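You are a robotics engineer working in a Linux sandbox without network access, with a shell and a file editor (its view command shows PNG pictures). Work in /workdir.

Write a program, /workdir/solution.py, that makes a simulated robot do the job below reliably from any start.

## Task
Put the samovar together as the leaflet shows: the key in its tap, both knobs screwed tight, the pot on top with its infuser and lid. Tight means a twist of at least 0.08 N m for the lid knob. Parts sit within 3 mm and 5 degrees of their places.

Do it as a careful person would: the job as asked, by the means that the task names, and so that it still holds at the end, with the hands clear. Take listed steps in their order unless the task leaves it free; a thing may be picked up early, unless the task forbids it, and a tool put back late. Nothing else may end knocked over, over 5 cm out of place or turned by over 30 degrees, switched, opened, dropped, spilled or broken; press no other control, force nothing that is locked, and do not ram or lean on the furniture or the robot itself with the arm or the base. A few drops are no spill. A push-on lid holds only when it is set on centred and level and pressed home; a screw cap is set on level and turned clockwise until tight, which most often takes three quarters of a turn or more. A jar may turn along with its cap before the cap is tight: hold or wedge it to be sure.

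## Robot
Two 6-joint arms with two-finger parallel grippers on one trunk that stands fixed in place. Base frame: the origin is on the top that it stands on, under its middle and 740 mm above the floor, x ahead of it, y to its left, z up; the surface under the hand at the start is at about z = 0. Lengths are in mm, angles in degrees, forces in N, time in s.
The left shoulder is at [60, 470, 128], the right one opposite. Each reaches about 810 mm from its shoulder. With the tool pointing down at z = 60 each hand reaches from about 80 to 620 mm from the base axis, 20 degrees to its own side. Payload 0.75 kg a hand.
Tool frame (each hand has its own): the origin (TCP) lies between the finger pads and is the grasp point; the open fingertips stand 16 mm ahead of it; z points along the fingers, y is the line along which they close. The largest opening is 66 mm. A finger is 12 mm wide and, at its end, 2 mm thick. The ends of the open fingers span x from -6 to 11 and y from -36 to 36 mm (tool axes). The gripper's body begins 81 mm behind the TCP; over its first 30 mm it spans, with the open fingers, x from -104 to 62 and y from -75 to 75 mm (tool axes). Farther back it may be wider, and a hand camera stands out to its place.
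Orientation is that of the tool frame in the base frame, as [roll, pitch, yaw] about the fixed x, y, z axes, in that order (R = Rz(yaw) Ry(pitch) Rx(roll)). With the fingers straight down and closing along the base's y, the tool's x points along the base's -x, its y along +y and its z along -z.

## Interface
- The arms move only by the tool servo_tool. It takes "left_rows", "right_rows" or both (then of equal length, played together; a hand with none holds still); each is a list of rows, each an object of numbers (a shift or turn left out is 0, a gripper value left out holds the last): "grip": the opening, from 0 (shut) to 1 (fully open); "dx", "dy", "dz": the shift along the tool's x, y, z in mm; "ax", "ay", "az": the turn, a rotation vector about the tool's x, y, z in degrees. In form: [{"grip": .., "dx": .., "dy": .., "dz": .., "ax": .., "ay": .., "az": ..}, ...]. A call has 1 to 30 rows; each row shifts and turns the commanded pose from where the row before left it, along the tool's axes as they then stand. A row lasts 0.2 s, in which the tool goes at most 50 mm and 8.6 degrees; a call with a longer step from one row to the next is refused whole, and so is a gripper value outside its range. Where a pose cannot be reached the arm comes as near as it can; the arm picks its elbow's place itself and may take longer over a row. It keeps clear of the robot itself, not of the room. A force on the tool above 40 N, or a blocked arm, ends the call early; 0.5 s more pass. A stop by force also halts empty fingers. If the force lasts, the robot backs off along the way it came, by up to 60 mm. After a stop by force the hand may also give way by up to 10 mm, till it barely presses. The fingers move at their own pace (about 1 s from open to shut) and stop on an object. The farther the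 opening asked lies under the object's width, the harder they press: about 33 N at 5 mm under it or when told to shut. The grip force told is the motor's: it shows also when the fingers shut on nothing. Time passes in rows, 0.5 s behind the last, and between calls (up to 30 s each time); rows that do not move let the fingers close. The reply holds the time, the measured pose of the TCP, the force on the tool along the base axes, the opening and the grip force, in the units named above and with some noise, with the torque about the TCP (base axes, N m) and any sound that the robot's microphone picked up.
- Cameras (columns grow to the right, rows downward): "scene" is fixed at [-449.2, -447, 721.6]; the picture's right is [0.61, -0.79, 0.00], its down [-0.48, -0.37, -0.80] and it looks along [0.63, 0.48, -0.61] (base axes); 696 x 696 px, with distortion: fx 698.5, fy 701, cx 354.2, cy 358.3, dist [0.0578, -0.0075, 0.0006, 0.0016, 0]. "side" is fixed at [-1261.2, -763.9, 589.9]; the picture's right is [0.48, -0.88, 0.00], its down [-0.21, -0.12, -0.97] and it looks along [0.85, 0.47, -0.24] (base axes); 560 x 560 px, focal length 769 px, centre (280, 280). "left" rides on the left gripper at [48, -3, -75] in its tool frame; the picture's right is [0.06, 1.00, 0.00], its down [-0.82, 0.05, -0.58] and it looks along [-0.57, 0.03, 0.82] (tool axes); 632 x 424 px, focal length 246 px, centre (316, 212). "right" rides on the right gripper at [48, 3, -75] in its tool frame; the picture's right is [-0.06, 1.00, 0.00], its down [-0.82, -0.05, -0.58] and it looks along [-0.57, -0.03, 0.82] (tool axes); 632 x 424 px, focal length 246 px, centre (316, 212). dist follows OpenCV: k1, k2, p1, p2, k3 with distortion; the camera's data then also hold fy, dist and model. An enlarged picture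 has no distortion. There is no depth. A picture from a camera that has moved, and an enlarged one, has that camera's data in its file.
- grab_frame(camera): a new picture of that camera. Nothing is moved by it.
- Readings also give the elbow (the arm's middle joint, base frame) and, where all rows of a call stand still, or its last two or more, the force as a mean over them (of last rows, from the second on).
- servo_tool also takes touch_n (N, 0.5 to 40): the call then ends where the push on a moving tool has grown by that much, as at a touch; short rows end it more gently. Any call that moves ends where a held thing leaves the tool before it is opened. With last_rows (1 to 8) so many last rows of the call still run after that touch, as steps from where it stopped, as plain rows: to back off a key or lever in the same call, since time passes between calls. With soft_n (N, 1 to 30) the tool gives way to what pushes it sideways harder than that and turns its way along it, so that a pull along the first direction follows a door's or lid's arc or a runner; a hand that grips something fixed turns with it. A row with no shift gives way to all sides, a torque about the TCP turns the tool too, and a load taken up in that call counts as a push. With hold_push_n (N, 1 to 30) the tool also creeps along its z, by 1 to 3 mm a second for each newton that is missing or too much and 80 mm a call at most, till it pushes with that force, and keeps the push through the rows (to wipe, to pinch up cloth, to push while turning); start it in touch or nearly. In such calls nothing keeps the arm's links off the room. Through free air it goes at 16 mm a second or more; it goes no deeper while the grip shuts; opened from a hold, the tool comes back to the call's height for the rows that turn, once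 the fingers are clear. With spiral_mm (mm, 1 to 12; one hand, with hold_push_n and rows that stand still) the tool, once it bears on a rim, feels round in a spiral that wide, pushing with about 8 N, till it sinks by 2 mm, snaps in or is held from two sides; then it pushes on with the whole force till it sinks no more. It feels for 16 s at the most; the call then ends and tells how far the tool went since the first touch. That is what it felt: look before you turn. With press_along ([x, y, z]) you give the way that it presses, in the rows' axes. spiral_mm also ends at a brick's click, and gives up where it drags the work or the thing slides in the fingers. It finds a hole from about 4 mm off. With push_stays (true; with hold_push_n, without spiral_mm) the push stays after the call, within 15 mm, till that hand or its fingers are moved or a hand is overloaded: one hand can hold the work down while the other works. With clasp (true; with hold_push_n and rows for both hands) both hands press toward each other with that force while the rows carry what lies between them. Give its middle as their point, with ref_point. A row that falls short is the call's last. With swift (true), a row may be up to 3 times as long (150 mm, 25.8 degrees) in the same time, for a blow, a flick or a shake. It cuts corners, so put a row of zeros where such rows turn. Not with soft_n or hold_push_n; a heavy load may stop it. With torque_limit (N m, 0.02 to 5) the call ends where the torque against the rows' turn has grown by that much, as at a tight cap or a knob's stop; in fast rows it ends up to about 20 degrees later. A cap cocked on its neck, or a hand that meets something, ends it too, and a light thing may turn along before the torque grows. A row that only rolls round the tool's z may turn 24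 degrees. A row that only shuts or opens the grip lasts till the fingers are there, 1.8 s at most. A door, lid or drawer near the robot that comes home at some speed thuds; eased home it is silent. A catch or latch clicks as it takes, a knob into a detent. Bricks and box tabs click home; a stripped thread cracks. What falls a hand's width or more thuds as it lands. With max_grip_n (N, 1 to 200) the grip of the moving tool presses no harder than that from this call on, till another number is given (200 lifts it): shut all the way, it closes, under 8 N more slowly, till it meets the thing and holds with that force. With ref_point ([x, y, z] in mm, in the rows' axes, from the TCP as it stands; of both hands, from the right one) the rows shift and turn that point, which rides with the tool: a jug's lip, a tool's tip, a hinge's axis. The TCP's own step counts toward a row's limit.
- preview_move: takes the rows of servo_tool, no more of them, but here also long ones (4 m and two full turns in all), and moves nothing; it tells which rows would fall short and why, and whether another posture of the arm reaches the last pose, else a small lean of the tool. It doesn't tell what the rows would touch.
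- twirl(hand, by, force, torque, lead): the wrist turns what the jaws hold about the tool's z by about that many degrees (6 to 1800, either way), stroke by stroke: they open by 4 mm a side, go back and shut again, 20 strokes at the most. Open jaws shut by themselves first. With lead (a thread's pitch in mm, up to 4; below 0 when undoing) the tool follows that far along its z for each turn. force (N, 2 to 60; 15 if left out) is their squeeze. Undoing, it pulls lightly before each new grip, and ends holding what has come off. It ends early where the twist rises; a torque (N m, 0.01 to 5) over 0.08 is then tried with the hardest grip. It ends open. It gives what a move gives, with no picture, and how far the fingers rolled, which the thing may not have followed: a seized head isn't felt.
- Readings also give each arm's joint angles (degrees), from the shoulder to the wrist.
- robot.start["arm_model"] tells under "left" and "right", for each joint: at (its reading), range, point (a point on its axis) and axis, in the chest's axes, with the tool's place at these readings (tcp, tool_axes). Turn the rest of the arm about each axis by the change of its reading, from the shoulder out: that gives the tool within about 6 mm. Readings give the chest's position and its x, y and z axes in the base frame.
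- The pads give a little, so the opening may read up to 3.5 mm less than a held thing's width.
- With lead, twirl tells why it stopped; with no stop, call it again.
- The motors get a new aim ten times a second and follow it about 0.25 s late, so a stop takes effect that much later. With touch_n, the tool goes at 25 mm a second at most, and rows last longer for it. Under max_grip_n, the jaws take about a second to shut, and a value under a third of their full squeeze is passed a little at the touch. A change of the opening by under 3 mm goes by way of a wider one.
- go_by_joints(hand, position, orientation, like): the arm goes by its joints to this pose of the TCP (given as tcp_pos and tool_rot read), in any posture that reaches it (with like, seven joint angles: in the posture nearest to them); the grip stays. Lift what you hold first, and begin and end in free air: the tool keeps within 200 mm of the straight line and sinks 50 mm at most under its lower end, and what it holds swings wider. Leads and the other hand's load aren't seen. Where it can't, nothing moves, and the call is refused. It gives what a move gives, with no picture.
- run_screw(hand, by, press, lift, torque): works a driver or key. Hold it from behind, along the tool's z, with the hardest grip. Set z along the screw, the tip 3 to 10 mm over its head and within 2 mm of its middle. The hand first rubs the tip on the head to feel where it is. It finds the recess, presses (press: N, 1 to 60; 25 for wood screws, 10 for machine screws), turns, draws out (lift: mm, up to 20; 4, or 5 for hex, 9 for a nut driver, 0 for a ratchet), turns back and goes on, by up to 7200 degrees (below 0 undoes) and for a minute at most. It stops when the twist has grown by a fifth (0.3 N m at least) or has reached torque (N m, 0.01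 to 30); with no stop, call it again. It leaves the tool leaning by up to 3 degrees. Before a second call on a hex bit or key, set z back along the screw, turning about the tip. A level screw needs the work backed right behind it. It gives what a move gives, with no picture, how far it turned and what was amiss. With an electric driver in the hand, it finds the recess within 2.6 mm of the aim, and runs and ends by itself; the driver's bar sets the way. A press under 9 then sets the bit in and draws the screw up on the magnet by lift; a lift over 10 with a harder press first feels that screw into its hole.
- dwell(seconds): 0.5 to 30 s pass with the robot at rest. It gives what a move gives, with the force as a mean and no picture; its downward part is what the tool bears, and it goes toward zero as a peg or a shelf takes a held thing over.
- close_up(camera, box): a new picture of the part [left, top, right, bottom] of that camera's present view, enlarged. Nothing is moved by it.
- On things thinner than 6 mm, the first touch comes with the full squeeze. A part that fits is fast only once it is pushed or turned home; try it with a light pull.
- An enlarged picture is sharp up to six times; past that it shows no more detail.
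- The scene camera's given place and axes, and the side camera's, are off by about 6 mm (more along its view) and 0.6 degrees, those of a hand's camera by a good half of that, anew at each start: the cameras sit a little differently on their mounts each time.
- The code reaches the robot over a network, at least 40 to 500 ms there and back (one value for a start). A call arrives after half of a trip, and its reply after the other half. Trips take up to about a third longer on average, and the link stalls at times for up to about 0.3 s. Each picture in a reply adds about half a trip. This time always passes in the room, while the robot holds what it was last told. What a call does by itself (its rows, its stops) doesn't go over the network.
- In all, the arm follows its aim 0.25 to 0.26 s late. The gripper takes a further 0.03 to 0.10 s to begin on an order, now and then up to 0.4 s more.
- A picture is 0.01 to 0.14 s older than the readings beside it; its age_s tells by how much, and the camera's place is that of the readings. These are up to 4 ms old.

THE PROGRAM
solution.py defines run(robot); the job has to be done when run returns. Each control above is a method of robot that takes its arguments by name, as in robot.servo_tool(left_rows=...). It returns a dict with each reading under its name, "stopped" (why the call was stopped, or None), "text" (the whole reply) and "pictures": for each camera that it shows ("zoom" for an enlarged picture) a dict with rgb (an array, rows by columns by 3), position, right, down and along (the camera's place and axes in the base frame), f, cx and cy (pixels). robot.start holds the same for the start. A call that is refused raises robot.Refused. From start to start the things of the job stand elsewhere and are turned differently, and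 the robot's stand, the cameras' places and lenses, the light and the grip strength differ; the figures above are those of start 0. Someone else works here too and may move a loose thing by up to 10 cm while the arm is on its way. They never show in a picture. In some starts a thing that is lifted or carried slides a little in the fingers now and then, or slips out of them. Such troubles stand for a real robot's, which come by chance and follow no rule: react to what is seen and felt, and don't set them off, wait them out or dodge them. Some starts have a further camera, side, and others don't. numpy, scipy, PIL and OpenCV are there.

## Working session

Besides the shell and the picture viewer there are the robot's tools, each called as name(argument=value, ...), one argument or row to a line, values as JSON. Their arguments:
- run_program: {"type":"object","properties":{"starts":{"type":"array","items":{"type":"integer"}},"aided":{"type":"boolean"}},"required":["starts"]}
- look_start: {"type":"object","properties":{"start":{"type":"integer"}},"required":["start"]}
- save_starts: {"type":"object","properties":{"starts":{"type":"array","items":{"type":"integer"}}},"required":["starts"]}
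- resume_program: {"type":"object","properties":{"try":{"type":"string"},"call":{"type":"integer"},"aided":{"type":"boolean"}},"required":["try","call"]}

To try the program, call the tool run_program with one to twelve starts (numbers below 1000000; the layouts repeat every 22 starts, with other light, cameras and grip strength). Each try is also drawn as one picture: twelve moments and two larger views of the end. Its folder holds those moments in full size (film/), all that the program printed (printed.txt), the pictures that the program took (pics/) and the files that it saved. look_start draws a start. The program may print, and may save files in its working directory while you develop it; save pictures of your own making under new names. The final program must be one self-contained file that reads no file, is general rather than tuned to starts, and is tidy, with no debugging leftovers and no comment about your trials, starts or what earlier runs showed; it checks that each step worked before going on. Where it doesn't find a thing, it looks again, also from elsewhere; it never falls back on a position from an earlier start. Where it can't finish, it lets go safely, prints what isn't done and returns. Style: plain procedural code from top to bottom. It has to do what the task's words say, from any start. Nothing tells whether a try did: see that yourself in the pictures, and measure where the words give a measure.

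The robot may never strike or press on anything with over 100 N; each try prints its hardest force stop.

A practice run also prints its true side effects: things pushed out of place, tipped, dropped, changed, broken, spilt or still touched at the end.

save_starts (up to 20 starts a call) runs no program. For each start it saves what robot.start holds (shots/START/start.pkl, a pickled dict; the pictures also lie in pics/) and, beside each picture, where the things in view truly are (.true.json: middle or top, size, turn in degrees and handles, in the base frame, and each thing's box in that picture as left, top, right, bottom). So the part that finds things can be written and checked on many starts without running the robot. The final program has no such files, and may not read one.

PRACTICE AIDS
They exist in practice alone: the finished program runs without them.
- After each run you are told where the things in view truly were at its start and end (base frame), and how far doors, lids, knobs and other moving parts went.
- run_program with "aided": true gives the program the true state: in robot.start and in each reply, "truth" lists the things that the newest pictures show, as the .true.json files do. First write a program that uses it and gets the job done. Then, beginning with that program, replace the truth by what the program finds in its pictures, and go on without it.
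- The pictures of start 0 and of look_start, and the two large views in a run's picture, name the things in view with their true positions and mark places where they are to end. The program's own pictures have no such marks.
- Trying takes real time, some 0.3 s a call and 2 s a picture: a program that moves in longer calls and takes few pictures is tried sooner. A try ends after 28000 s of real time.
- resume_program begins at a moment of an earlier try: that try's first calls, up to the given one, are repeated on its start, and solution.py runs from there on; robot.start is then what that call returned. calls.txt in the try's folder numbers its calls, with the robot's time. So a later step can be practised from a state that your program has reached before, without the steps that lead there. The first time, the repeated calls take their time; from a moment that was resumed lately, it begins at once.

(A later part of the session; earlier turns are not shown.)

```bash
cd /workdir && cat p/1_geometry.py p/2_parts.py p/3_outline.py
```

```text
"""Puts the samovar together in the leaflet's order.

The hand cameras find each part by fitting its outline to the picture. One Kalman filter takes in
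every fit and keeps the parts' poses, the cameras' mounts and the errors of the arms' readings.
Each part is gripped, measured in the hand, lowered onto its seat and checked by a further look.
Lengths are in mm, angles in degrees; a pose is a 4 x 4 matrix, a twist is (shift, turn).
"""
import re

import cv2
import numpy as np
from scipy.ndimage import gaussian_filter1d
from scipy.spatial import ConvexHull
from scipy.spatial.transform import Rotation


# ---------------------------------------------------------------- poses

def rot(turn):
    """Rotation matrix of a rotation vector."""
    return cv2.Rodrigues(np.radians(np.asarray(turn, float)))[0]


def pose(shift=(0, 0, 0), turn=(0, 0, 0)):
    T = np.eye(4)
    T[:3, :3], T[:3, 3] = rot(turn), shift
    return T


def inv(T):
    back = np.eye(4)
    back[:3, :3], back[:3, 3] = T[:3, :3].T, -T[:3, :3].T @ T[:3, 3]
    return back


def twisted(T, twist):
    return T @ pose(twist[:3], twist[3:])


def between(A, B):
    """The twist, in A's axes, that takes A to B."""
    D = inv(A) @ B
    return np.r_[D[:3, 3], Rotation.from_matrix(D[:3, :3]).as_rotvec(degrees=True)]


def adjoint(T):
    """Turns a small twist of the frame T into the same motion told in T's parent frame."""
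    A = np.zeros((6, 6))
    A[:3, :3] = A[3:, 3:] = T[:3, :3]
    A[:3, 3:] = np.radians(np.cross(T[:3, 3], T[:3, :3].T).T)
    return A


def moved(T, points):
    return np.asarray(points, float) @ T[:3, :3].T + T[:3, 3]


def unit(v):
    return v / np.maximum(np.linalg.norm(v, axis=-1, keepdims=True), 1e-9)


def heading(T):
    return np.degrees(np.arctan2(T[1, 0] - T[0, 1], T[0, 0] + T[1, 1]))


def lean(T):
    return np.degrees(np.arccos(np.clip(T[2, 2], -1, 1)))


def spread(*sigmas):
    return np.diag(np.square(np.array(sigmas, float)))


def pointing(point, azimuth, tilt):
    """Tool pose with the fingers down, leaning toward the azimuth, the camera on the lower side."""
    return pose(point, (0, 0, azimuth)) @ pose(turn=(0, 180 - tilt, 0))


# ---------------------------------------------------------------- shapes of the parts

def lathe(profile, at=(0, 0, 0), turn=(0, 0, 0), weight=1.0):
    """Solid of revolution from (radius, height) corners; a third number weights a visible crease."""
    rows = np.array([(*corner, 0)[:3] for corner in profile], float)
    return dict(profile=rows[:, :2], crease=rows[:, 2], frame=pose(at, turn), weight=weight)


def block(corners, weight=1.0):
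    """Convex solid; with weight 0 it only hides what lies behind it."""
    hull = ConvexHull(corners)
    ridges = [(face[k - 1], face[k - 2], f, g) for f, face in enumerate(hull.simplices)
              for k, g in enumerate(hull.neighbors[f]) if g > f]
    return dict(corners=hull.points, planes=hull.equations, ridges=ridges, frame=pose(), weight=weight)


def tube(path):
    """Bent tube through (x, z, radius) points."""
    return [lathe([(r0, 0), (r1, np.hypot(x1 - x0, z1 - z0))], (x0, 0, z0),
                  (0, np.degrees(np.arctan2(x1 - x0, z1 - z0)), 0))
            for (x0, z0, r0), (x1, z1, r1) in zip(path, path[1:])]


def finger_edges(gap):
    """The sharp edges by which a hand camera sees its own fingers."""
    lines = np.array([[(-1.4, -0.1, 16.0), (8.2, -0.1, 16.1)], [(-1.4, -0.1, 16.0), (-19.9, 5.0, -35)],
                      [(8.2, 2.4, 16.1), (15.55, 17.75, -20)]]) + (0, gap / 2, 0)
    return [dict(lines=np.r_[lines, lines * (1, -1, 1)], frame=pose(), weight=1.0)]


def hand_solids(gap):
    tip = [(x, y, 17) for x in (-2, 9) for y in (-0.6, 3)] + [(x, y, -75) for x in (-34, 27) for y in (8, 42)]
    heel = [(x, y, z) for x, z in ((15, -40), (27, -50), (33, -75), (0, -75)) for y in (6, 45)]
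    body = [(x, y, z) for x in (-104, 35) for y in (-75, 75) for z in (-81, -200)]
    return [block(body, 0)] + [block((np.array(corners) + (0, gap / 2, 0)) * (1, side, 1), 0)
                               for corners in (tip, heel) for side in (1, -1)]


HANDLE = [(0, -21.7), (5.5, -21.7), (7.7, -19.3), (7.7, 19.3), (5.5, 21.7), (0, 21.7)]
STUD = [(0, 10), (2.2, 10), (2.2, 18.7), (1.4, 19.5, .5), (0, 19.5)]
BLADE = [(6.1, 32.75), (15.8, 38.5), (15.8, 50.6), (1.5, 58.5)]
HOLDER = lathe([(0, -4), (11.9, -4), (11.9, 20.8, .5), (10.9, 21.8, .5), (0, 21.8)])
KNOB = dict(
    shape=[lathe([(0, 0), (7.8, 0), (7.8, 10.7, .3), (11, 14.9, .3), (11, 24.7, .5), (8, 27.8, .5), (0, 27.8)])],
    bulk=[(0, 0, 11, 0, 28)], paint=[('dark', 6, 21)], size=11, symmetry=0,
    grip=(0, 0, 21), pad=(0, 0, 9), width=22, tilts=range(-45, 31, 5), support='lid', entry=9.3)

# shape: solids for the cameras. bulk: upright cylinders (x, y, radius, foot, top) to keep clear of.
# paint: rings (colour, radius, height) inside the outline. size: radius of the main outline.
# symmetry: turn after which it looks the same, 0 if round. grip: the point held, pad: the same point
# in the tool's frame. seat: its place on the support. entry: height over the seat where they first meet.
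# play: how far it may be set off its support's axis, toward the samovar's.
PARTS = {
    'body': dict(
        shape=[lathe([(0, 56.3), (38, 56.3), (64, 70.7), (73.9, 87.7), (78.3, 110.3), (79.3, 149.1), (79.7, 152.9),
                      (79.7, 163.7), (73, 175.1), (73, 177.4), (73.8, 183.2, .3), (69.2, 183.3, .5), (67.7, 181.2),
                      (67.7, 172.5, .5), (74.8, 161.3), (74.8, 111.4), (58, 71.3), (0, 71.3)]),
               lathe(HANDLE, (103.3, 0, 155.4), (90, 0, 0)), lathe(HANDLE, (-103.3, 0, 155.4), (90, 0, 0)),
               lathe([(0, 0), (10.9, 0), (10.9, 27), (0, 27)], (0, -115.5, 75.3), weight=2),
               lathe([(0, 74), (5.7, 74), (5.7, 100), (0, 100)], (0, 0, 90.3), (90, 0, 0), weight=2)],
        bulk=[(0, 0, 80, 0, 166), (0, 0, 75, 0, 183), (0, -95, 8, 81, 97), (0, -115.5, 11, 70, 102),
              (0, -140, 12, 55, 93)] + [(x, y, 14, 146, 164) for x in (-98, 98) for y in (-18, 0, 18)],
        paint=[('brass', 55, 150)], size=75, symmetry=360),
    'holder': dict(shape=[HOLDER], bulk=[(0, 0, 12, -4, 22)], size=14),
    'tap': dict(
        shape=[lathe([(0, -30), (8, -30), (10.9, -27), (10.9, -1.2, .5), (10, 0, .5), (8, 0, .5), (6.5, -1.6, .5),
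                      (5.8, -22), (0, -22)]),
               lathe([(0, -41), (5.7, -41), (5.7, -15), (0, -15)], (0, 0, -12), (90, 0, 0))],
        bulk=[], size=11, symmetry=360, support='body', seat=(0, -115.5, 102.3)),
    'key': dict(
        shape=[lathe([(0, 0), (5, 0), (6, 22), (9.9, 22, .5), (9.9, 25, .5), (8.3, 26.6, .5), (0, 26.6)]),
               block([(side * x, y, z) for x, z in BLADE for side in (1, -1) for y in (-4, 4)])],
        bulk=[(0, 0, 6, 0, 22), (0, 0, 16, 22, 59)], paint=[('dark', 2, 46), ('dark', 2, 52)], size=12, symmetry=180,
        grip=(0, 0, 46), pad=(3, 0, 9), width=31.6, tilts=range(-20, 31, 5),
        support='tap', seat=(0, 0, -22), entry=22),
    'lid': dict(
        shape=[lathe([(22.1, 0), (65.5, 0), (67.5, 2.4), (67.5, 7.5), (73.5, 7.5, .3), (73.5, 9, .5),
                      (72.4, 10.2, .5), (38, 10.2, .5), (29, 22.2, .5), (25, 22.2, .5), (25, 42.2, .5),
                      (24, 43.2, .5), (22, 43.2, .5), (22, 10, .3), (22.1, 0)]),
               lathe(STUD, (55.7, 0, 0), weight=2), lathe(STUD, (-55.7, 0, 0), weight=2),
               lathe([(0, 10), (6.9, 10, .5), (6.9, 16.3, .5), (3.8, 19.7, .5), (0, 19.7)], (0, -55.7, 0), weight=2)],
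        bulk=[(0, 0, 73.5, 0, 10), (0, 0, 33, 10, 20), (0, 0, 25, 20, 43), (0, -55.7, 7, 10, 20)],
        paint=[('brass', 48, 10), ('brass', 66, 10)], size=73, symmetry=360,
        grip=(0, 0, 35), pad=(3, 0, 8), width=50, tilts=range(0, 36, 5),
        support='body', seat=(0, 0, 176.3), entry=7.5),
    'left knob': dict(KNOB, seat=(-55.7, 0, 10.2)),
    'right knob': dict(KNOB, seat=(55.7, 0, 10.2)),
    'crown': dict(
        shape=[lathe([(25.7, 0), (28.5, 0, .5), (28.5, 18.8), (39.1, 18.8), (40.9, 22.1, .5), (40.9, 38.7, .5),
                      (39.8, 39.7, .5), (38.8, 39.7, .5), (37.8, 38.7, .5), (37.8, 22.6), (25.7, 22.6, .5),
                      (25.7, 0, .5)])],
        bulk=[(0, 0, 28.5, 0, 19), (0, 0, 41, 19, 40)], paint=[('brass', 33, 27)], size=41, symmetry=0,
        grip=(0, 39.3, 33), pad=(3, 0, 9), width=3.1, tilts=range(0, 41, 5),
        support='lid', seat=(0, 0, 21.4), entry=22),
    'pot': dict(
        shape=[lathe([(0, 0), (28.5, 0), (29.7, 2.7), (44, 34.7), (44.9, 47.3), (42.2, 58.1), (27.3, 71, .5),
                      (27.3, 79.9, .3), (24.1, 79.9, .5), (24.1, 67.5), (40, 50), (25, 4), (0, 4)])]
        + tube([(40.6, 30.1, 9.5), (60.1, 41.75, 6.5), (63.25, 59.5, 5.5), (70.6, 70.75, 4.5)])
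        + tube([(-40.6, 58, 4.3), (-60.75, 62, 4.3), (-68.75, 56, 4.3), (-68.9, 40, 4.3), (-59.5, 35.25, 4.5),
                (-42.5, 30.6, 4.4)]),
        bulk=[(0, 0, 30, 0, 15), (0, 0, 45, 15, 62), (0, 0, 27.3, 62, 80), (55, 0, 10, 25, 62), (68, 0, 8, 45, 76),
              (-52, 0, 8, 28, 66), (-66, 0, 8, 32, 66)],
        paint=[('white', 35, 64)], size=45, symmetry=360,
        grip=(0, 0, 77), pad=(3, 0, 12), width=54.6, tilts=range(10, 51, 5),
        support='crown', seat=(0, 0, 22.6), entry=17, play=1.0),
    'infuser': dict(
        shape=[lathe([(0, 0), (21, 0), (23, 2.5), (23, 43.3), (27.2, 43.3), (27.2, 44.5, .5), (21.9, 44.5, .5),
                      (20.7, 43.2, .5), (20.7, 3, .3), (0, 3)])],
        bulk=[(0, 0, 23, 0, 43), (0, 0, 27.2, 43, 44.5)], paint=[('grey', 24.5, 44.5)], size=27, symmetry=0,
        grip=(0, 0, 44), pad=(3, 0, 5), width=54.4, tilts=range(10, 51, 5),
        support='pot', seat=(0, 0, 37.6), entry=43.3),
    'pot lid': dict(
        shape=[lathe([(0, 0), (19, 0), (19, 6.5), (27.5, 6.5, .5), (27.5, 8.7, .5), (18, 12), (4.2, 15.5, .3),
                      (4.2, 18.5), (5, 18.5), (7.3, 21.5), (7.3, 30, .5), (4.6, 32.4, .5), (0, 32.4)])],
        bulk=[(0, 0, 19, 0, 6), (0, 0, 27.5, 6, 12), (0, 0, 7.3, 12, 33)],
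        paint=[('white', 20, 11), ('blue', 3, 27)], size=27, symmetry=0,
        grip=(0, 0, 26), pad=(3, 0, 9), width=14.6, tilts=range(10, 51, 5),
        support='infuser', seat=(0, 0, 37.8), entry=6.5, play=0.6),
}
TRAY_FLOOR, HOLDER_FLOOR = 4.2, 8.2
THREAD = 3.0  # a knob stands this much over its seat before it is screwed down
HANDS = ('left', 'right')
SIDE = dict(left=1, right=-1)
OTHER = dict(left='right', right='left')


# ---------------------------------------------------------------- outlines in a picture
# An edge point is a row: place (3), direction along the edge (3), outward normal (3), weight.

def line_points(a, b, normal, step):
    count = int(round(np.linalg.norm(b - a) / step))
    share = (np.arange(count) + 0.5) / max(count, 1)
    return np.c_[a + share[:, None] * (b - a), np.tile(np.r_[unit(b - a), normal, 1], (count, 1))]


def lathe_edges(solid, eye, step):
    profile = solid['profile']
    run = np.diff(profile, axis=0)
    normals = unit(np.c_[run[:, 1], -run[:, 0]])
    away, bearing = np.hypot(*eye[:2]), np.arctan2(eye[1], eye[0])
    rows = []
    for i, (r, z) in enumerate(profile):
        if r < 0.1 or (i == len(run) and np.allclose(profile[0], profile[-1])):
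            continue
        count = int(np.clip(2 * np.pi * r / step, 12, 240))
        angle = (np.arange(count) + 0.5) * 2 * np.pi / count
        sides = normals[i - 1], normals[i % len(run)]
        before, after = [n[0] * (away * np.cos(angle) - r) + n[1] * (eye[2] - z) > 0 for n in sides]
        weight = np.where(before != after, 1.0, solid['crease'][i] * (before & after))
        n, c, s, one = unit(sum(sides)), np.cos(angle + bearing), np.sin(angle + bearing), np.ones(count)
        rows.append(np.c_[r * c, r * s, z * one, -s, c, 0 * one, n[0] * c, n[0] * s, n[1] * one, weight][weight > 0])
    for a, b, n in zip(profile, profile[1:], normals):
        grazing = (a @ n - n[1] * eye[2]) / (n[0] * away + 1e-12)
        if abs(grazing) < 1:
            for angle in (bearing + np.arccos(grazing), bearing - np.arccos(grazing)):
                plane = np.array([(np.cos(angle), np.sin(angle), 0), (0, 0, 1)])
                rows.append(line_points(a @ plane, b @ plane, n @ plane, step))
    return rows


def solid_edges(solid, eye, step):
    if 'profile' in solid:
        return lathe_edges(solid, eye, step)
    if 'lines' in solid:
        return [line_points(a, b, np.zeros(3), step) for a, b in solid['lines']]
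    normals = solid['planes'][:, :3]
    front = normals @ eye + solid['planes'][:, 3] > 0
    return [line_points(solid['corners'][a], solid['corners'][b], unit(normals[f] + normals[g]), step)
            for a, b, f, g in solid['ridges'] if front[f] != front[g]]


def hides(solid, points, eye):
    """Which points the solid hides from the eye; both are given in the solid's frame."""
    rays = eye - points
    if 'lines' in solid:
        return np.zeros(len(points), bool)
    if 'planes' in solid:
        slope = rays @ solid['planes'][:, :3].T + 1e-12
        t = -(points @ solid['planes'][:, :3].T + solid['planes'][:, 3]) / slope
        return np.where(slope < 0, t, 0).max(1, initial=0) < np.where(slope > 0, t, 1).min(1, initial=1)
    corner, run = solid['profile'][:-1], np.diff(solid['profile'], axis=0)
    nr, nz = unit(np.c_[run[:, 1], -run[:, 0]]).T
    level = corner[:, 0] * nr + corner[:, 1] * nz
    u, v = level - nz * points[:, 2:], -nz * rays[:, 2:]
    a = nr ** 2 * (rays[:, :2] ** 2).sum(1)[:, None] - v * v + 1e-12
    b = nr ** 2 * (points[:, :2] * rays[:, :2]).sum(1)[:, None] - u * v
    c = nr ** 2 * (points[:, :2] ** 2).sum(1)[:, None] - u * u
    root = np.sqrt(np.maximum(b * b - a * c, 0))
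    hit = np.zeros(len(points), bool)
    for t in ((root - b) / a, (-root - b) / a):
        r = np.hypot(points[:, :1] + t * rays[:, :1], points[:, 1:2] + t * rays[:, 1:2])
        z = points[:, 2:] + t * rays[:, 2:]
        share = ((r - corner[:, 0]) * run[:, 0] + (z - corner[:, 1]) * run[:, 1]) / (run ** 2).sum(1)
        hit |= ((t > 0) & (t < 1) & (share >= 0) & (share <= 1) & (abs(r * nr + z * nz - level) < 0.01)).any(1)
    return hit


def pixel(picture, points):
    return points[..., :2] / np.maximum(points[..., 2:], 1e-3) * picture['f'] + (picture['cx'], picture['cy'])


def in_view(picture, points, screens):
    """Which points (camera frame) lie in the picture and behind none of the (shape, pose) screens."""
    at = pixel(picture, points)
    seen = (points[:, 2] > 10) & (at > 3).all(1) & (at < np.array(picture['rgb'].shape[1::-1]) - 3).all(1)
    for shape, T in screens:
        for solid in shape:
            back = inv(T @ solid['frame'])
            seen[seen] = ~hides(solid, moved(back, points[seen]), back[:3, 3])
    return seen


def outline(picture, shape, T, screens=(), spacing=5):
    """Visible edge points of a shape at the pose T in the camera frame: places, directions, weights."""
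    rows = [np.zeros((0, 10))]
    for solid in shape:
        frame = solid['frame']
        eye = inv(T @ frame)[:3, 3]
        middle = (0, 0, solid['profile'][:, 1].mean() if 'profile' in solid else 0)
        for edge in solid_edges(solid, eye, spacing * np.linalg.norm(eye - middle) / picture['f']):
            rows.append(np.c_[moved(frame, edge[:, :3]), edge[:, 3:6] @ frame[:3, :3].T,
                              edge[:, 6:9] @ frame[:3, :3].T, edge[:, 9] * solid['weight']])
    edges = np.vstack(rows)
    edges = edges[in_view(picture, moved(T, edges[:, :3] + 0.2 * edges[:, 6:9]), [(shape, T), *screens])]
    return edges[:, :3], edges[:, 3:6], edges[:, 9]


def project_edges(picture, T, points, directions):
    """Pixels and normals of edge points, and how far a twist of the shape shifts them along the normals."""
    seen = moved(T, points)
    at = pixel(picture, seen)
    along = unit(pixel(picture, seen + 0.05 * directions @ T[:3, :3].T) - at)
    normal = np.c_[-along[:, 1], along[:, 0]]
    slope = np.c_[normal, -(normal * seen[:, :2]).sum(1) / seen[:, 2]] * picture['f'] / seen[:, 2:] @ T[:3, :3]
    return at, normal, np.c_[slope, np.radians(np.cross(points, slope))]


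def reduced(picture, factor):
    """The picture made smaller, with the logarithm of its colours."""
    rgb = cv2.resize(picture['rgb'], None, fx=1 / factor, fy=1 / factor, interpolation=cv2.INTER_AREA)
    return dict(rgb=rgb, log=np.log(rgb.astype(np.float32) + 25), f=picture['f'] / factor,
                cx=picture['cx'] / factor, cy=picture['cy'] / factor)


def edges_across(picture, at, normal, reach):
    """Offsets and strengths (0 to 1) of the picture's edges on short lines across the outline."""
    steps = np.arange(-reach - 4, reach + 5)[:, None]
    colours = 0
    for aside in range(-2, 3):
        line = (at[:, None] - 0.5 + aside * normal[:, None, ::-1] * (1, -1) + steps * normal[:, None]).astype('f4')
        colours += cv2.remap(picture['log'], line, None, cv2.INTER_LINEAR, borderMode=cv2.BORDER_REPLICATE) / 5
    slope = np.linalg.norm(gaussian_filter1d(colours, 0.9, axis=1, order=1), axis=2)[:, 4:-4]
    before, here, after = slope[:, :-2], slope[:, 1:-1], slope[:, 2:]
    peak = (here > before) & (here >= after)
    height = peak * np.maximum(here - 0.6 * gaussian_filter1d(slope, 3, axis=1)[:, 1:-1] - 0.002, 0)
    offset = np.arange(1 - reach, reach) + peak * 0.5 * (before - after) / np.minimum(before - 2 * here + after, -1e-9)
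    return offset, height / (height + 0.015)


def best_twist(strength, slopes, gain, doubt, blur, prior, so_far):
    """Evolves random twists toward the one that lays the outline on the strongest edges."""
    rng = np.random.default_rng(0)
    twists = rng.multivariate_normal(np.zeros(6), doubt, 1200, check_valid='ignore')
    some = rng.permutation(len(gain))[:400]
    strength, slopes, gain = strength[some], slopes[some], gain[some] * len(gain) / len(some)
    middle = strength.shape[1] // 2
    while blur > 0.7:
        soft = strength.copy()
        for k in range(1, min(int(2.5 * blur) + 1, middle)):
            fade = np.exp(-0.5 * (k / blur) ** 2)
            soft[:, k:] = np.maximum(soft[:, k:], fade * strength[:, :-k])
            soft[:, :-k] = np.maximum(soft[:, :-k], fade * strength[:, k:])
        soft[:, [0, -1]] = 0
        for _ in range(2):
            column = np.clip(np.rint(twists @ slopes.T).astype(int) + middle, 0, 2 * middle)
            total = twists + so_far
            merit = soft[np.arange(len(some)), column] @ gain - 0.5 * (total @ prior * total).sum(1)
            best = twists[np.argsort(-merit)[:120]]
            a, b, c = best[rng.integers(120, size=(3, 1080))]
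            twists = np.r_[best, a + (b - c) * rng.uniform(0.1, 0.6, (1080, 1))]
        blur *= 0.7
    return twists[0]


def fit(picture, shape, T, doubt, screens, search=None):
    """Fits a shape expected at T (camera frame) with the covariance doubt, from coarse to fine.

    Returns the twist from T to the fit, its covariance and the share of the outline found.
    """
    prior = np.linalg.inv(doubt)
    search = doubt if search is None else np.linalg.inv(prior + np.linalg.inv(search))
    twist, sharp_rounds = np.zeros(6), 0
    for _ in range(6):
        now = twisted(T, twist)
        points, directions, weight = outline(picture, shape, now, screens)
        if len(points) < 15:
            return np.zeros(6), doubt, 0.0
        slopes = project_edges(picture, now, points, directions)[2]
        stray = np.sqrt((slopes @ search * slopes).sum(1).mean())
        factor = int(np.clip(stray / 7, 1, 4))
        small, stray = reduced(picture, factor), stray / factor
        at, normal, slopes = project_edges(small, now, points, directions)
        offset, strength = edges_across(small, at, normal, int(np.clip(3 * stray + 4, 6, 60)))
        gain = weight * min(1, 150 / weight.sum())
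        step = np.zeros(6)
        if stray > 1.2:
            step = best_twist(strength, slopes, gain, search, max(stray / 3, 1), prior, twist)
        for blur in (1.5, 1.2, 1, 0.8, 0.8, 0.8, 0.8):
            miss = offset - (slopes @ step)[:, None]
            match = strength * np.exp(-0.5 * (miss / blur) ** 2)
            trust = 4 * gain / (match.sum(1) + 0.1)
            known = (slopes.T * trust * match.sum(1)) @ slopes + prior
            step += np.linalg.solve(known, slopes.T @ (trust * (match * miss).sum(1)) - prior @ (twist + step))
        twist = between(T, twisted(now, step))
        sharp_rounds += factor == 1
        if sharp_rounds > 1 and stray < 3:
            break
        search = np.linalg.inv(known) + search * min(0.15, (2.5 / stray) ** 2) * (stray > 4)
    return twist, np.linalg.inv(known), weight @ match.max(1) / weight.sum()
```

```bash
cd /workdir && cat p/4_belief.py p/5_seeing.py
```

```text
# ---------------------------------------------------------------- the arms' geometry

LINKS = (0, 305.9, 300, 0, 199.75, 0)
AXES = np.eye(3)[[2, 1, 1, 2, 1, 2]]
LOWEST = np.array([-165, -86, 14, -150, 14, -168])
HIGHEST = np.array([165, 76, 160, 150, 121, 168])


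def arm_frames(arm, joints):
    """The frames of the six joints by the readings; the last is the tool's."""
    frames, T = [], pose(arm['shoulder'])
    for angle, axis, length in zip(joints, AXES, LINKS):
        frames.append(T @ pose(turn=angle * axis))
        T = frames[-1] @ pose((0, 0, length))
    return frames


def arm_slopes(frames):
    """Twist of the tool for one degree of each joint."""
    back = inv(frames[-1])
    return np.array([adjoint(back @ frame)[:, 3:] @ axis for frame, axis in zip(frames, AXES)]).T


def arm_joints(arm, T):
    """Joint angles, with elbow and wrist up, that bring the tool to T or stretch toward it."""
    upper, fore = LINKS[1:3]
    x, y, z = T[:3, 3] - LINKS[4] * T[:3, 2] - arm['shoulder']
    elbow = np.arccos(min(1, (x * x + y * y + z * z - upper ** 2 - fore ** 2) / (2 * upper * fore)))
    shoulder = np.arctan2(np.hypot(x, y), z) - np.arctan2(fore * np.sin(elbow), upper + fore * np.cos(elbow))
    waist, shoulder, elbow = np.degrees([np.arctan2(y, x), shoulder, elbow])
    R = (rot((0, 0, waist)) @ rot((0, shoulder + elbow, 0))).T @ T[:3, :3]
    wrist = np.arctan2(R[1, 2], R[0, 2]), np.arccos(np.clip(R[2, 2], -1, 1)), np.arctan2(R[2, 1], -R[2, 0])
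    return np.r_[waist, shoulder, elbow, np.degrees(wrist)]


def read_tool(reply, hand):
    turn = Rotation.from_euler('xyz', reply[hand + '_tool_rot'], degrees=True).as_rotvec(degrees=True)
    return pose(reply[hand + '_tcp_pos'], turn)


def read_camera(picture):
    axes = Rotation.from_matrix(np.array([picture['right'], picture['down'], picture['along']]).T)
    return pose(picture['position'], axes.as_rotvec(degrees=True))


# ---------------------------------------------------------------- what is known, and how well
# Each thing has a pose in its parent's frame and six entries in one common covariance.
# A hand's six entries are the errors of its joint readings.

THINGS = list(PARTS) + [hand + role for hand in HANDS for role in ('', ' stand', ' camera')]
PLAY = spread(0.25, 0.12, 0.2, 0.6, 0.6, 1.2)  # what a push on the hand may change in the joints, unread
SLOT = {name: slice(6 * i, 6 * i + 6) for i, name in enumerate(THINGS)}


def new_cell(robot):
    cell = dict(robot=robot, reply=robot.start, pose={}, parent={}, doubt=np.zeros((6 * len(THINGS),) * 2),
                home={}, failed=[], task=None)
    for hand in HANDS:
        tool = read_tool(robot.start, hand)
        shoulder = np.add(robot.start['arm_model'][hand]['point'][1], robot.start['chest position'])
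        arm = cell[hand] = dict(shoulder=shoulder, command=tool, error=np.zeros(6), way=np.zeros(6),
                                gap=robot.start[hand + '_finger_gap'], measured=False,
                                mount=inv(tool) @ read_camera(robot.start['pictures'][hand]))
        arm['joints'] = arm_joints(arm, tool)
        loosen(cell, hand, spread(1.5, 1.2, 1.5, 2.5, 2.2, 2.2))
        base = adjoint(pose(shoulder))
        set_thing(cell, hand + ' stand', None, pose(), base @ spread(3, 3, 3, 0.7, 0.7, 0.3) @ base.T)
        set_thing(cell, hand + ' camera', hand, arm['mount'], spread(2.6, 2.6, 5, 0.35, 0.35, 0.35))
    return cell


def set_thing(cell, name, parent, T, doubt):
    cell['pose'][name], cell['parent'][name] = T, parent
    cell['doubt'][SLOT[name]] = 0
    cell['doubt'][:, SLOT[name]] = 0
    loosen(cell, name, doubt)


def loosen(cell, name, doubt):
    cell['doubt'][SLOT[name], SLOT[name]] += doubt


def locate(cell, name):
    """Pose of a thing over the table, and its twist for a change of each entry of the filter."""
    if name is None:
        return pose(), np.zeros((6, len(cell['doubt'])))
    if name in HANDS:
        frames = arm_frames(cell[name], cell[name]['joints'] + cell[name]['error'])
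        parent, T, own = name + ' stand', frames[-1], arm_slopes(frames)
    else:
        parent, T, own = cell['parent'][name], cell['pose'][name], np.eye(6)
    above, slopes = locate(cell, parent)
    slopes = adjoint(inv(T)) @ slopes
    slopes[:, SLOT[name]] += own
    return above @ T, slopes


def where(cell, name):
    return locate(cell, name)[0]


def relative(cell, origin, name):
    """Like locate, but in the frame of another thing."""
    (A, a_slopes), (B, b_slopes) = locate(cell, origin), locate(cell, name)
    return inv(A) @ B, b_slopes - adjoint(inv(B) @ A) @ a_slopes


def hand_over(cell, name, parent, doubt):
    """Makes a thing ride with another parent from where it is now."""
    T, slopes = relative(cell, parent, name)
    change = np.eye(len(cell['doubt']))
    change[SLOT[name]] = slopes
    cell['doubt'] = change @ cell['doubt'] @ change.T
    cell['pose'][name], cell['parent'][name] = T, parent
    loosen(cell, name, doubt)


def learn(cell, slopes, expected, twist, left):
    """Kalman update: a pose with the covariance expected was found off by twist, with the covariance left."""
    gain = cell['doubt'] @ slopes.T @ np.linalg.inv(expected)
    doubt = cell['doubt'] - gain @ (expected - left) @ gain.T
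    cell['doubt'] = (doubt + doubt.T) / 2
    change = gain @ twist
    for name in cell['pose']:
        cell['pose'][name] = twisted(cell['pose'][name], change[SLOT[name]])
    for hand in HANDS:
        cell[hand]['error'] += change[SLOT[hand]]


def note_joints(cell, hand, T):
    """Takes in a reading of the tool; play and sag make the errors drift as the joints move."""
    joints = arm_joints(cell[hand], T)
    travel = np.abs(joints - cell[hand]['joints'])
    loosen(cell, hand, np.diag((np.minimum(travel, 1) * 0.0008 + travel * 0.0003) * (1, 1, 1, 2, 2, 5)))
    cell[hand]['joints'] = joints


def is_known(cell, name):
    return name is None or name in HANDS or (name in cell['pose'] and is_known(cell, cell['parent'][name]))


def parts_known(cell):
    return [name for name in PARTS if is_known(cell, name)]


def rides_on(cell, name, carrier):
    while name is not None and name != carrier:
        name = cell['parent'].get(name)
    return name == carrier


# ---------------------------------------------------------------- seeing

GOOD_FIT, SURE_FIT = 0.34, 0.52  # shares of an outline that lie on edges


def photo(cell, hand, middle=None, radius=0):
    """A picture from a hand camera: the whole view, or a close-up of a ball (camera frame)."""
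    if middle is None:
        picture = cell['robot'].grab_frame(camera=hand)['pictures'][hand]
    else:
        whole = cell['robot'].start['pictures'][hand]
        size = np.array(whole['rgb'].shape[1::-1])
        depth = max(middle[2], 30)
        share = radius * whole['f'] * max(np.linalg.norm(middle), 30) / depth ** 2 / (size[1] / 2)
        half = np.clip(share, 1 / 6, 1) * size / 2
        centre = np.clip(pixel(whole, middle), half, size - half)
        box = [int(round(v)) for v in (*(centre - half), *(centre + half))]
        picture = cell['robot'].close_up(camera=hand, box=box)['pictures']['zoom']
    note_joints(cell, hand, read_camera(picture) @ inv(cell[hand]['mount']))
    return picture


def shape_of(cell, name):
    in_holder = name == 'key' and cell['parent'].get(name) is None
    return PARTS[name]['shape'] + [HOLDER] * in_holder


def screens_for(cell, hand, name):
    """The hands and the other parts, as (shape, pose) in a camera's frame."""
    view = inv(where(cell, hand + ' camera'))
    screens = [(hand_solids(cell[h]['gap']), view @ where(cell, h)) for h in HANDS]
    for other in parts_known(cell):
        if other != name and {other, name} not in ({'tap', 'body'}, {'key', 'holder'}):
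            screens.append((shape_of(cell, other), view @ where(cell, other)))
    if name == 'tap':
        screens.append((PARTS['body']['shape'][:1], view @ where(cell, 'body')))
    return screens


def sight_doubt(T, middle, across, along, turn):
    """Covariance of a twist of T: across and along the line of sight to a point, and a turn about that point."""
    sight = unit(inv(T)[:3, 3] - middle)
    doubt = np.eye(6) * turn ** 2
    doubt[:3, :3] = across ** 2 * np.eye(3) + along ** 2 * np.outer(sight, sight)
    return adjoint(pose(middle)) @ doubt @ adjoint(pose(middle)).T


def middle_of(name):
    """Middle and radius of a ball round the main outline of a part."""
    radii, heights = PARTS[name]['shape'][0]['profile'].T
    top = max([heights.max()] + [bulk[4] for bulk in PARTS[name]['bulk']])
    wide = max([radii.max()] + [np.hypot(x, y) + r for x, y, r, _, _ in PARTS[name]['bulk']])
    return np.array([0, 0, (heights.min() + top) / 2]), max(wide, (top - heights.min()) / 2)


def match_part(cell, hand, picture, name, search=None):
    """Fits a part where it is expected. Returns the share found and the arguments for learn."""
    T, slopes = relative(cell, hand + ' camera', name)
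    middle = middle_of(name)[0]
    distance, vague = np.linalg.norm(moved(T, middle)), 0.15 / PARTS[name]['size']
    model = sight_doubt(T, middle, 0.15 + 0.001 * distance, distance * (0.002 + vague), 0.15 + np.degrees(vague))
    expected = slopes @ cell['doubt'] @ slopes.T + model
    twist, left, share = fit(picture, shape_of(cell, name), T, expected, screens_for(cell, hand, name), search)
    return share, (slopes, expected, twist, left)


def held_doubt(name, scale):
    """Covariance of a part's sliding and swinging about the point where it is held."""
    about = adjoint(pose(PARTS[name].get('grip', (0, 0, 0))))
    return scale ** 2 * about @ spread(1, 1, 1, 2, 2, 2 if PARTS[name]['symmetry'] else 0.01) @ about.T


def share_visible(cell, hand, name):
    """How much of a part's outline a hand camera should see."""
    whole = cell['robot'].start['pictures'][hand]
    T = relative(cell, hand + ' camera', name)[0]
    shape = shape_of(cell, name)
    endless = dict(whole, rgb=np.broadcast_to(0, (4000, 4000, 3)), cx=2000, cy=2000)
    seen = outline(whole, shape, T, screens_for(cell, hand, name), 2)[2].sum()
    return seen / max(outline(endless, shape, T, (), 2)[2].sum(), 1)


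def look(cell, hand, name, enough=0.3):
    """Measures a part in a close-up: True if seen as expected, False if not there, None if out of sight."""
    T, slopes = relative(cell, hand + ' camera', name)
    if share_visible(cell, hand, name) < enough:
        return None
    middle, radius = middle_of(name)
    stray = np.sqrt(np.trace((slopes @ cell['doubt'] @ slopes.T)[:3, :3]))
    picture = photo(cell, hand, moved(T, middle), max(radius + 2 * stray + 5, 55))
    share, finding = match_part(cell, hand, picture, name)
    if share < SURE_FIT:
        doubt = cell['doubt'].copy()
        loosen(cell, hand, PLAY)
        loosen(cell, name, held_doubt(name, 1.2))
        wider = match_part(cell, hand, picture, name)
        if wider[0] > share + 0.1:
            share, finding = wider
        else:
            cell['doubt'] = doubt
    if share > GOOD_FIT:
        learn(cell, *finding)
    return bool(share > GOOD_FIT)


def look_at_fingers(cell, hand):
    """Measures how the camera sits on the hand."""
    picture = photo(cell, hand, moved(inv(cell[hand]['mount']), (0, 0, -5)), 48)
    T, slopes = relative(cell, hand + ' camera', hand)
    expected = slopes @ cell['doubt'] @ slopes.T + spread(0.15, 0.1, 0.2, 0.2, 0.2, 0.2)
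    twist, left, share = fit(picture, finger_edges(cell[hand]['gap']), T, expected, ())
    if share > 0.7:
        learn(cell, slopes, expected, twist, left)
    return share > 0.7


def colour_masks(picture):
    r, g, b = cv2.GaussianBlur(picture['rgb'], (0, 0), 0.8).astype(float).transpose(2, 0, 1) + 1
    most, least = np.max([r, g, b], 0), np.min([r, g, b], 0)
    green = (g > 1.04 * r) & (g > 1.02 * b)
    return dict(green=green, brass=(b < 0.6 * g) & (g < 1.15 * r), blue=b > 1.1 * r,
                white=(least > 0.6 * most) & (most > 95) & ~green, grey=(least > 0.55 * most) & (g < 1.1 * r),
                dark=(most < 110) & (least > 0.5 * most) & (g < 1.1 * r))


def sample(image, at):
    size = np.array(image.shape[1::-1])
    column, row = np.moveaxis(np.clip(at, 0, size - 1).astype(int), -1, 0)
    return image[row, column]


def ring(radius, height, count=12):
    angle = np.arange(count) * 2 * np.pi / count
    return np.c_[radius * np.cos(angle), radius * np.sin(angle), np.full(count, height)]


def paint_share(picture, masks, view, name, places, screens):
    """For upright parts at these places, the share of their visible paint that has the right colour."""
    shares = []
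    for colour, radius, height in PARTS[name]['paint']:
        points = moved(view, places[:, None] + ring(radius, height))
        seen = sample(screens, pixel(picture, points)) & (points[..., 2] > 30)
        shares.append((sample(masks[colour], pixel(picture, points)) & seen).sum(1) / np.maximum(seen.sum(1), 8))
    return np.min(shares, 0)


def edge_maps(picture):
    """For eight directions, how near each pixel is to an edge across that direction."""
    smooth = cv2.GaussianBlur(reduced(picture, 1)['log'], (0, 0), 1)
    dx, dy = cv2.Sobel(smooth, -1, 1, 0) / 8, cv2.Sobel(smooth, -1, 0, 1) / 8
    slopes = np.array([np.linalg.norm(dx * np.cos(a) + dy * np.sin(a), axis=2) for a in np.arange(8) * np.pi / 8])
    maps = []
    for slope in slopes:
        edge = slope / (slope + 0.04) * (slope > 0.9 * slopes.max(0))
        near = cv2.GaussianBlur(cv2.dilate(edge.astype('f4'), np.ones((3, 3))), (0, 0), 1)
        maps.append(near - 0.7 * cv2.GaussianBlur(near, (0, 0), 6))
    return np.dstack(maps)


def edge_share(picture, maps, shape, T, screens, shifts):
    """How well the outline lies on edges when the shape is shifted by each of the shifts."""
    points, directions, weight = outline(picture, shape, T, screens, 3)
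    normal = project_edges(picture, T, points, directions)[1]
    way = np.rint(np.arctan2(normal[:, 1], normal[:, 0]) * 8 / np.pi).astype(int) % 8
    near = sample(maps, pixel(picture, moved(T, shifts[:, None] + points)))
    return near[:, np.arange(len(way)), way] @ weight / (weight.sum() + 10)


def likely_places(cell, hand, picture, name, floor):
    """Places on the table where a whole picture may show the part, the likeliest first."""
    view, screens = inv(where(cell, hand + ' camera')), screens_for(cell, hand, name)
    rows, columns = np.indices(picture['rgb'].shape[:2])
    rays = np.c_[columns.ravel() - picture['cx'], rows.ravel() - picture['cy'], np.full(rows.size, picture['f'])]
    free = in_view(picture, rays * 150 / picture['f'], screens[HANDS.index(hand):][:1]).reshape(rows.shape)
    masks, maps = colour_masks(picture), edge_maps(picture)
    core = [solid for solid in shape_of(cell, name) if 'profile' in solid and not solid['frame'][:3, 3].any()]
    shifts = np.array([(x, y, 0) for x in np.arange(-19, 20, 2) for y in np.arange(-19, 20, 2)], float)
    found = []
    for x in range(-60, 441, 40):
        for y in range(-480, 481, 40):
            places = shifts + (x, y, floor)
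            if np.linalg.norm(moved(view, (x, y, floor))) > 250 + 3 * PARTS[name]['size']:
                continue
            share = paint_share(picture, masks, view, name, places, free)
            for foot in ((0, 0), cell[hand]['shoulder'][:2]):
                share[np.linalg.norm(places[:, :2] - foot, axis=1) < 65] = 0
            for other in parts_known(cell):
                if other != name and cell['parent'][other] is None and {other, name} != {'key', 'holder'}:
                    apart = np.linalg.norm(places[:, :2] - where(cell, other)[:2, 3], axis=1)
                    share[apart < 0.8 * (PARTS[name]['size'] + PARTS[other]['size'])] = 0
            good = share > 0.55
            if good.any():
                T = view @ pose((x, y, floor))
                merit = edge_share(picture, maps, core, T, screens, shifts[good]) * share[good]
                found.append((merit.max(), places[good][merit.argmax()]))
    best = []
    for merit, place in sorted(found, key=lambda item: -item[0]):
        if merit > 0.04 and all(np.linalg.norm(place - other) > 15 for other in best):
            best.append(place)
    return best[:3]


def likely_headings(cell, hand, picture, name, search):
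    """Poses of a part, its round core fitted first, at which the rest of it lies best on edges."""
    T, screens = relative(cell, hand + ' camera', name)[0], screens_for(cell, hand, name)
    shape = shape_of(cell, name)
    rest = [solid for solid in shape if 'profile' not in solid or solid['frame'][:3, 3].any()]
    core = [solid for solid in shape if all(solid is not other for other in rest)]
    if name != 'key':
        T = twisted(T, fit(picture, core, T, search, screens)[0])
    small = reduced(picture, 2)
    maps, turns = edge_maps(small), np.arange(0, PARTS[name]['symmetry'], 4)
    merit = np.array([edge_share(small, maps, rest, twisted(T, (0, 0, 0, 0, 0, turn)), screens + [(core, T)],
                                 np.zeros((1, 3)))[0] for turn in turns])
    merit[(merit < np.roll(merit, 1)) | (merit < np.roll(merit, -1))] = -1
    return turns[np.argsort(-merit)[:3]]


def confirm(cell, hand, name, place):
    """Takes a close-up of a likely place, and keeps the part there if it fits well."""
    middle, radius = middle_of(name)
    vague = spread(40, 40, 0.3 if name in ('body', 'key') else 3, 0.05, 0.05, 8 if PARTS[name]['symmetry'] else 0.01)
    set_thing(cell, name, None, pose(place), vague)
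    T = relative(cell, hand + ' camera', name)[0]
    picture = photo(cell, hand, moved(T, middle), max(radius + 15, 55))
    search = sight_doubt(T, middle, 2.5, 0.04 * np.linalg.norm(moved(T, middle)), 3) + spread(0, 0, 0, 0, 0, 4)
    trials = []
    for turn in likely_headings(cell, hand, picture, name, search) if PARTS[name]['symmetry'] else [0]:
        cell['pose'][name] = pose(place, (0, 0, turn))
        T = relative(cell, hand + ' camera', name)[0]
        search = sight_doubt(T, middle, 2.5, 0.04 * np.linalg.norm(moved(T, middle)), 3) + spread(0, 0, 0, 0, 0, 4)
        share, finding = match_part(cell, hand, picture, name, search)
        length = outline(picture, shape_of(cell, name), T, screens_for(cell, hand, name))[2].sum()
        trials.append(((share - 0.3) * length, share, finding, cell['pose'][name]))
    _, share, finding, cell['pose'][name] = max(trials, key=lambda trial: trial[0])
    if share < (SURE_FIT if PARTS[name]['size'] < 20 else GOOD_FIT + 0.07) or share_visible(cell, hand, name) < 0.6:
        forget(cell, name)
        return False
    learn(cell, *finding)
    if name not in ('body', 'key'):
        rest_on_floor(cell, hand, picture, name)
    return True


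def rest_on_floor(cell, hand, picture, name):
    """Tells by the colour round a part whether it stands on a tray or on the table."""
    T = relative(cell, hand + ' camera', name)[0]
    points = moved(T, ring(PARTS[name]['size'] + 5, 0, 36))
    points = points[in_view(picture, points, screens_for(cell, hand, None))]
    green = sample(colour_masks(picture)['green'], pixel(picture, points)).sum() / max(len(points), 1)
    T, slopes = locate(cell, name)
    expected = slopes[2:3] @ cell['doubt'] @ slopes[2:3].T + 0.3 ** 2
    learn(cell, slopes[2:3], expected, np.array([TRAY_FLOOR * (green > 0.3) - T[2, 3]]), np.zeros((1, 1)))


def forget(cell, name):
    del cell['pose'][name], cell['parent'][name]


def spot(cell, hand, names):
    """Searches the present view for those of the parts that are not known."""
    picture = photo(cell, hand)
    for name in names:
        if name not in cell['pose']:
            floor = dict(body=0, key=HOLDER_FLOOR).get(name, TRAY_FLOOR)
            for place in likely_places(cell, hand, picture, name, floor):
                if confirm(cell, hand, name, place):
                    break
```

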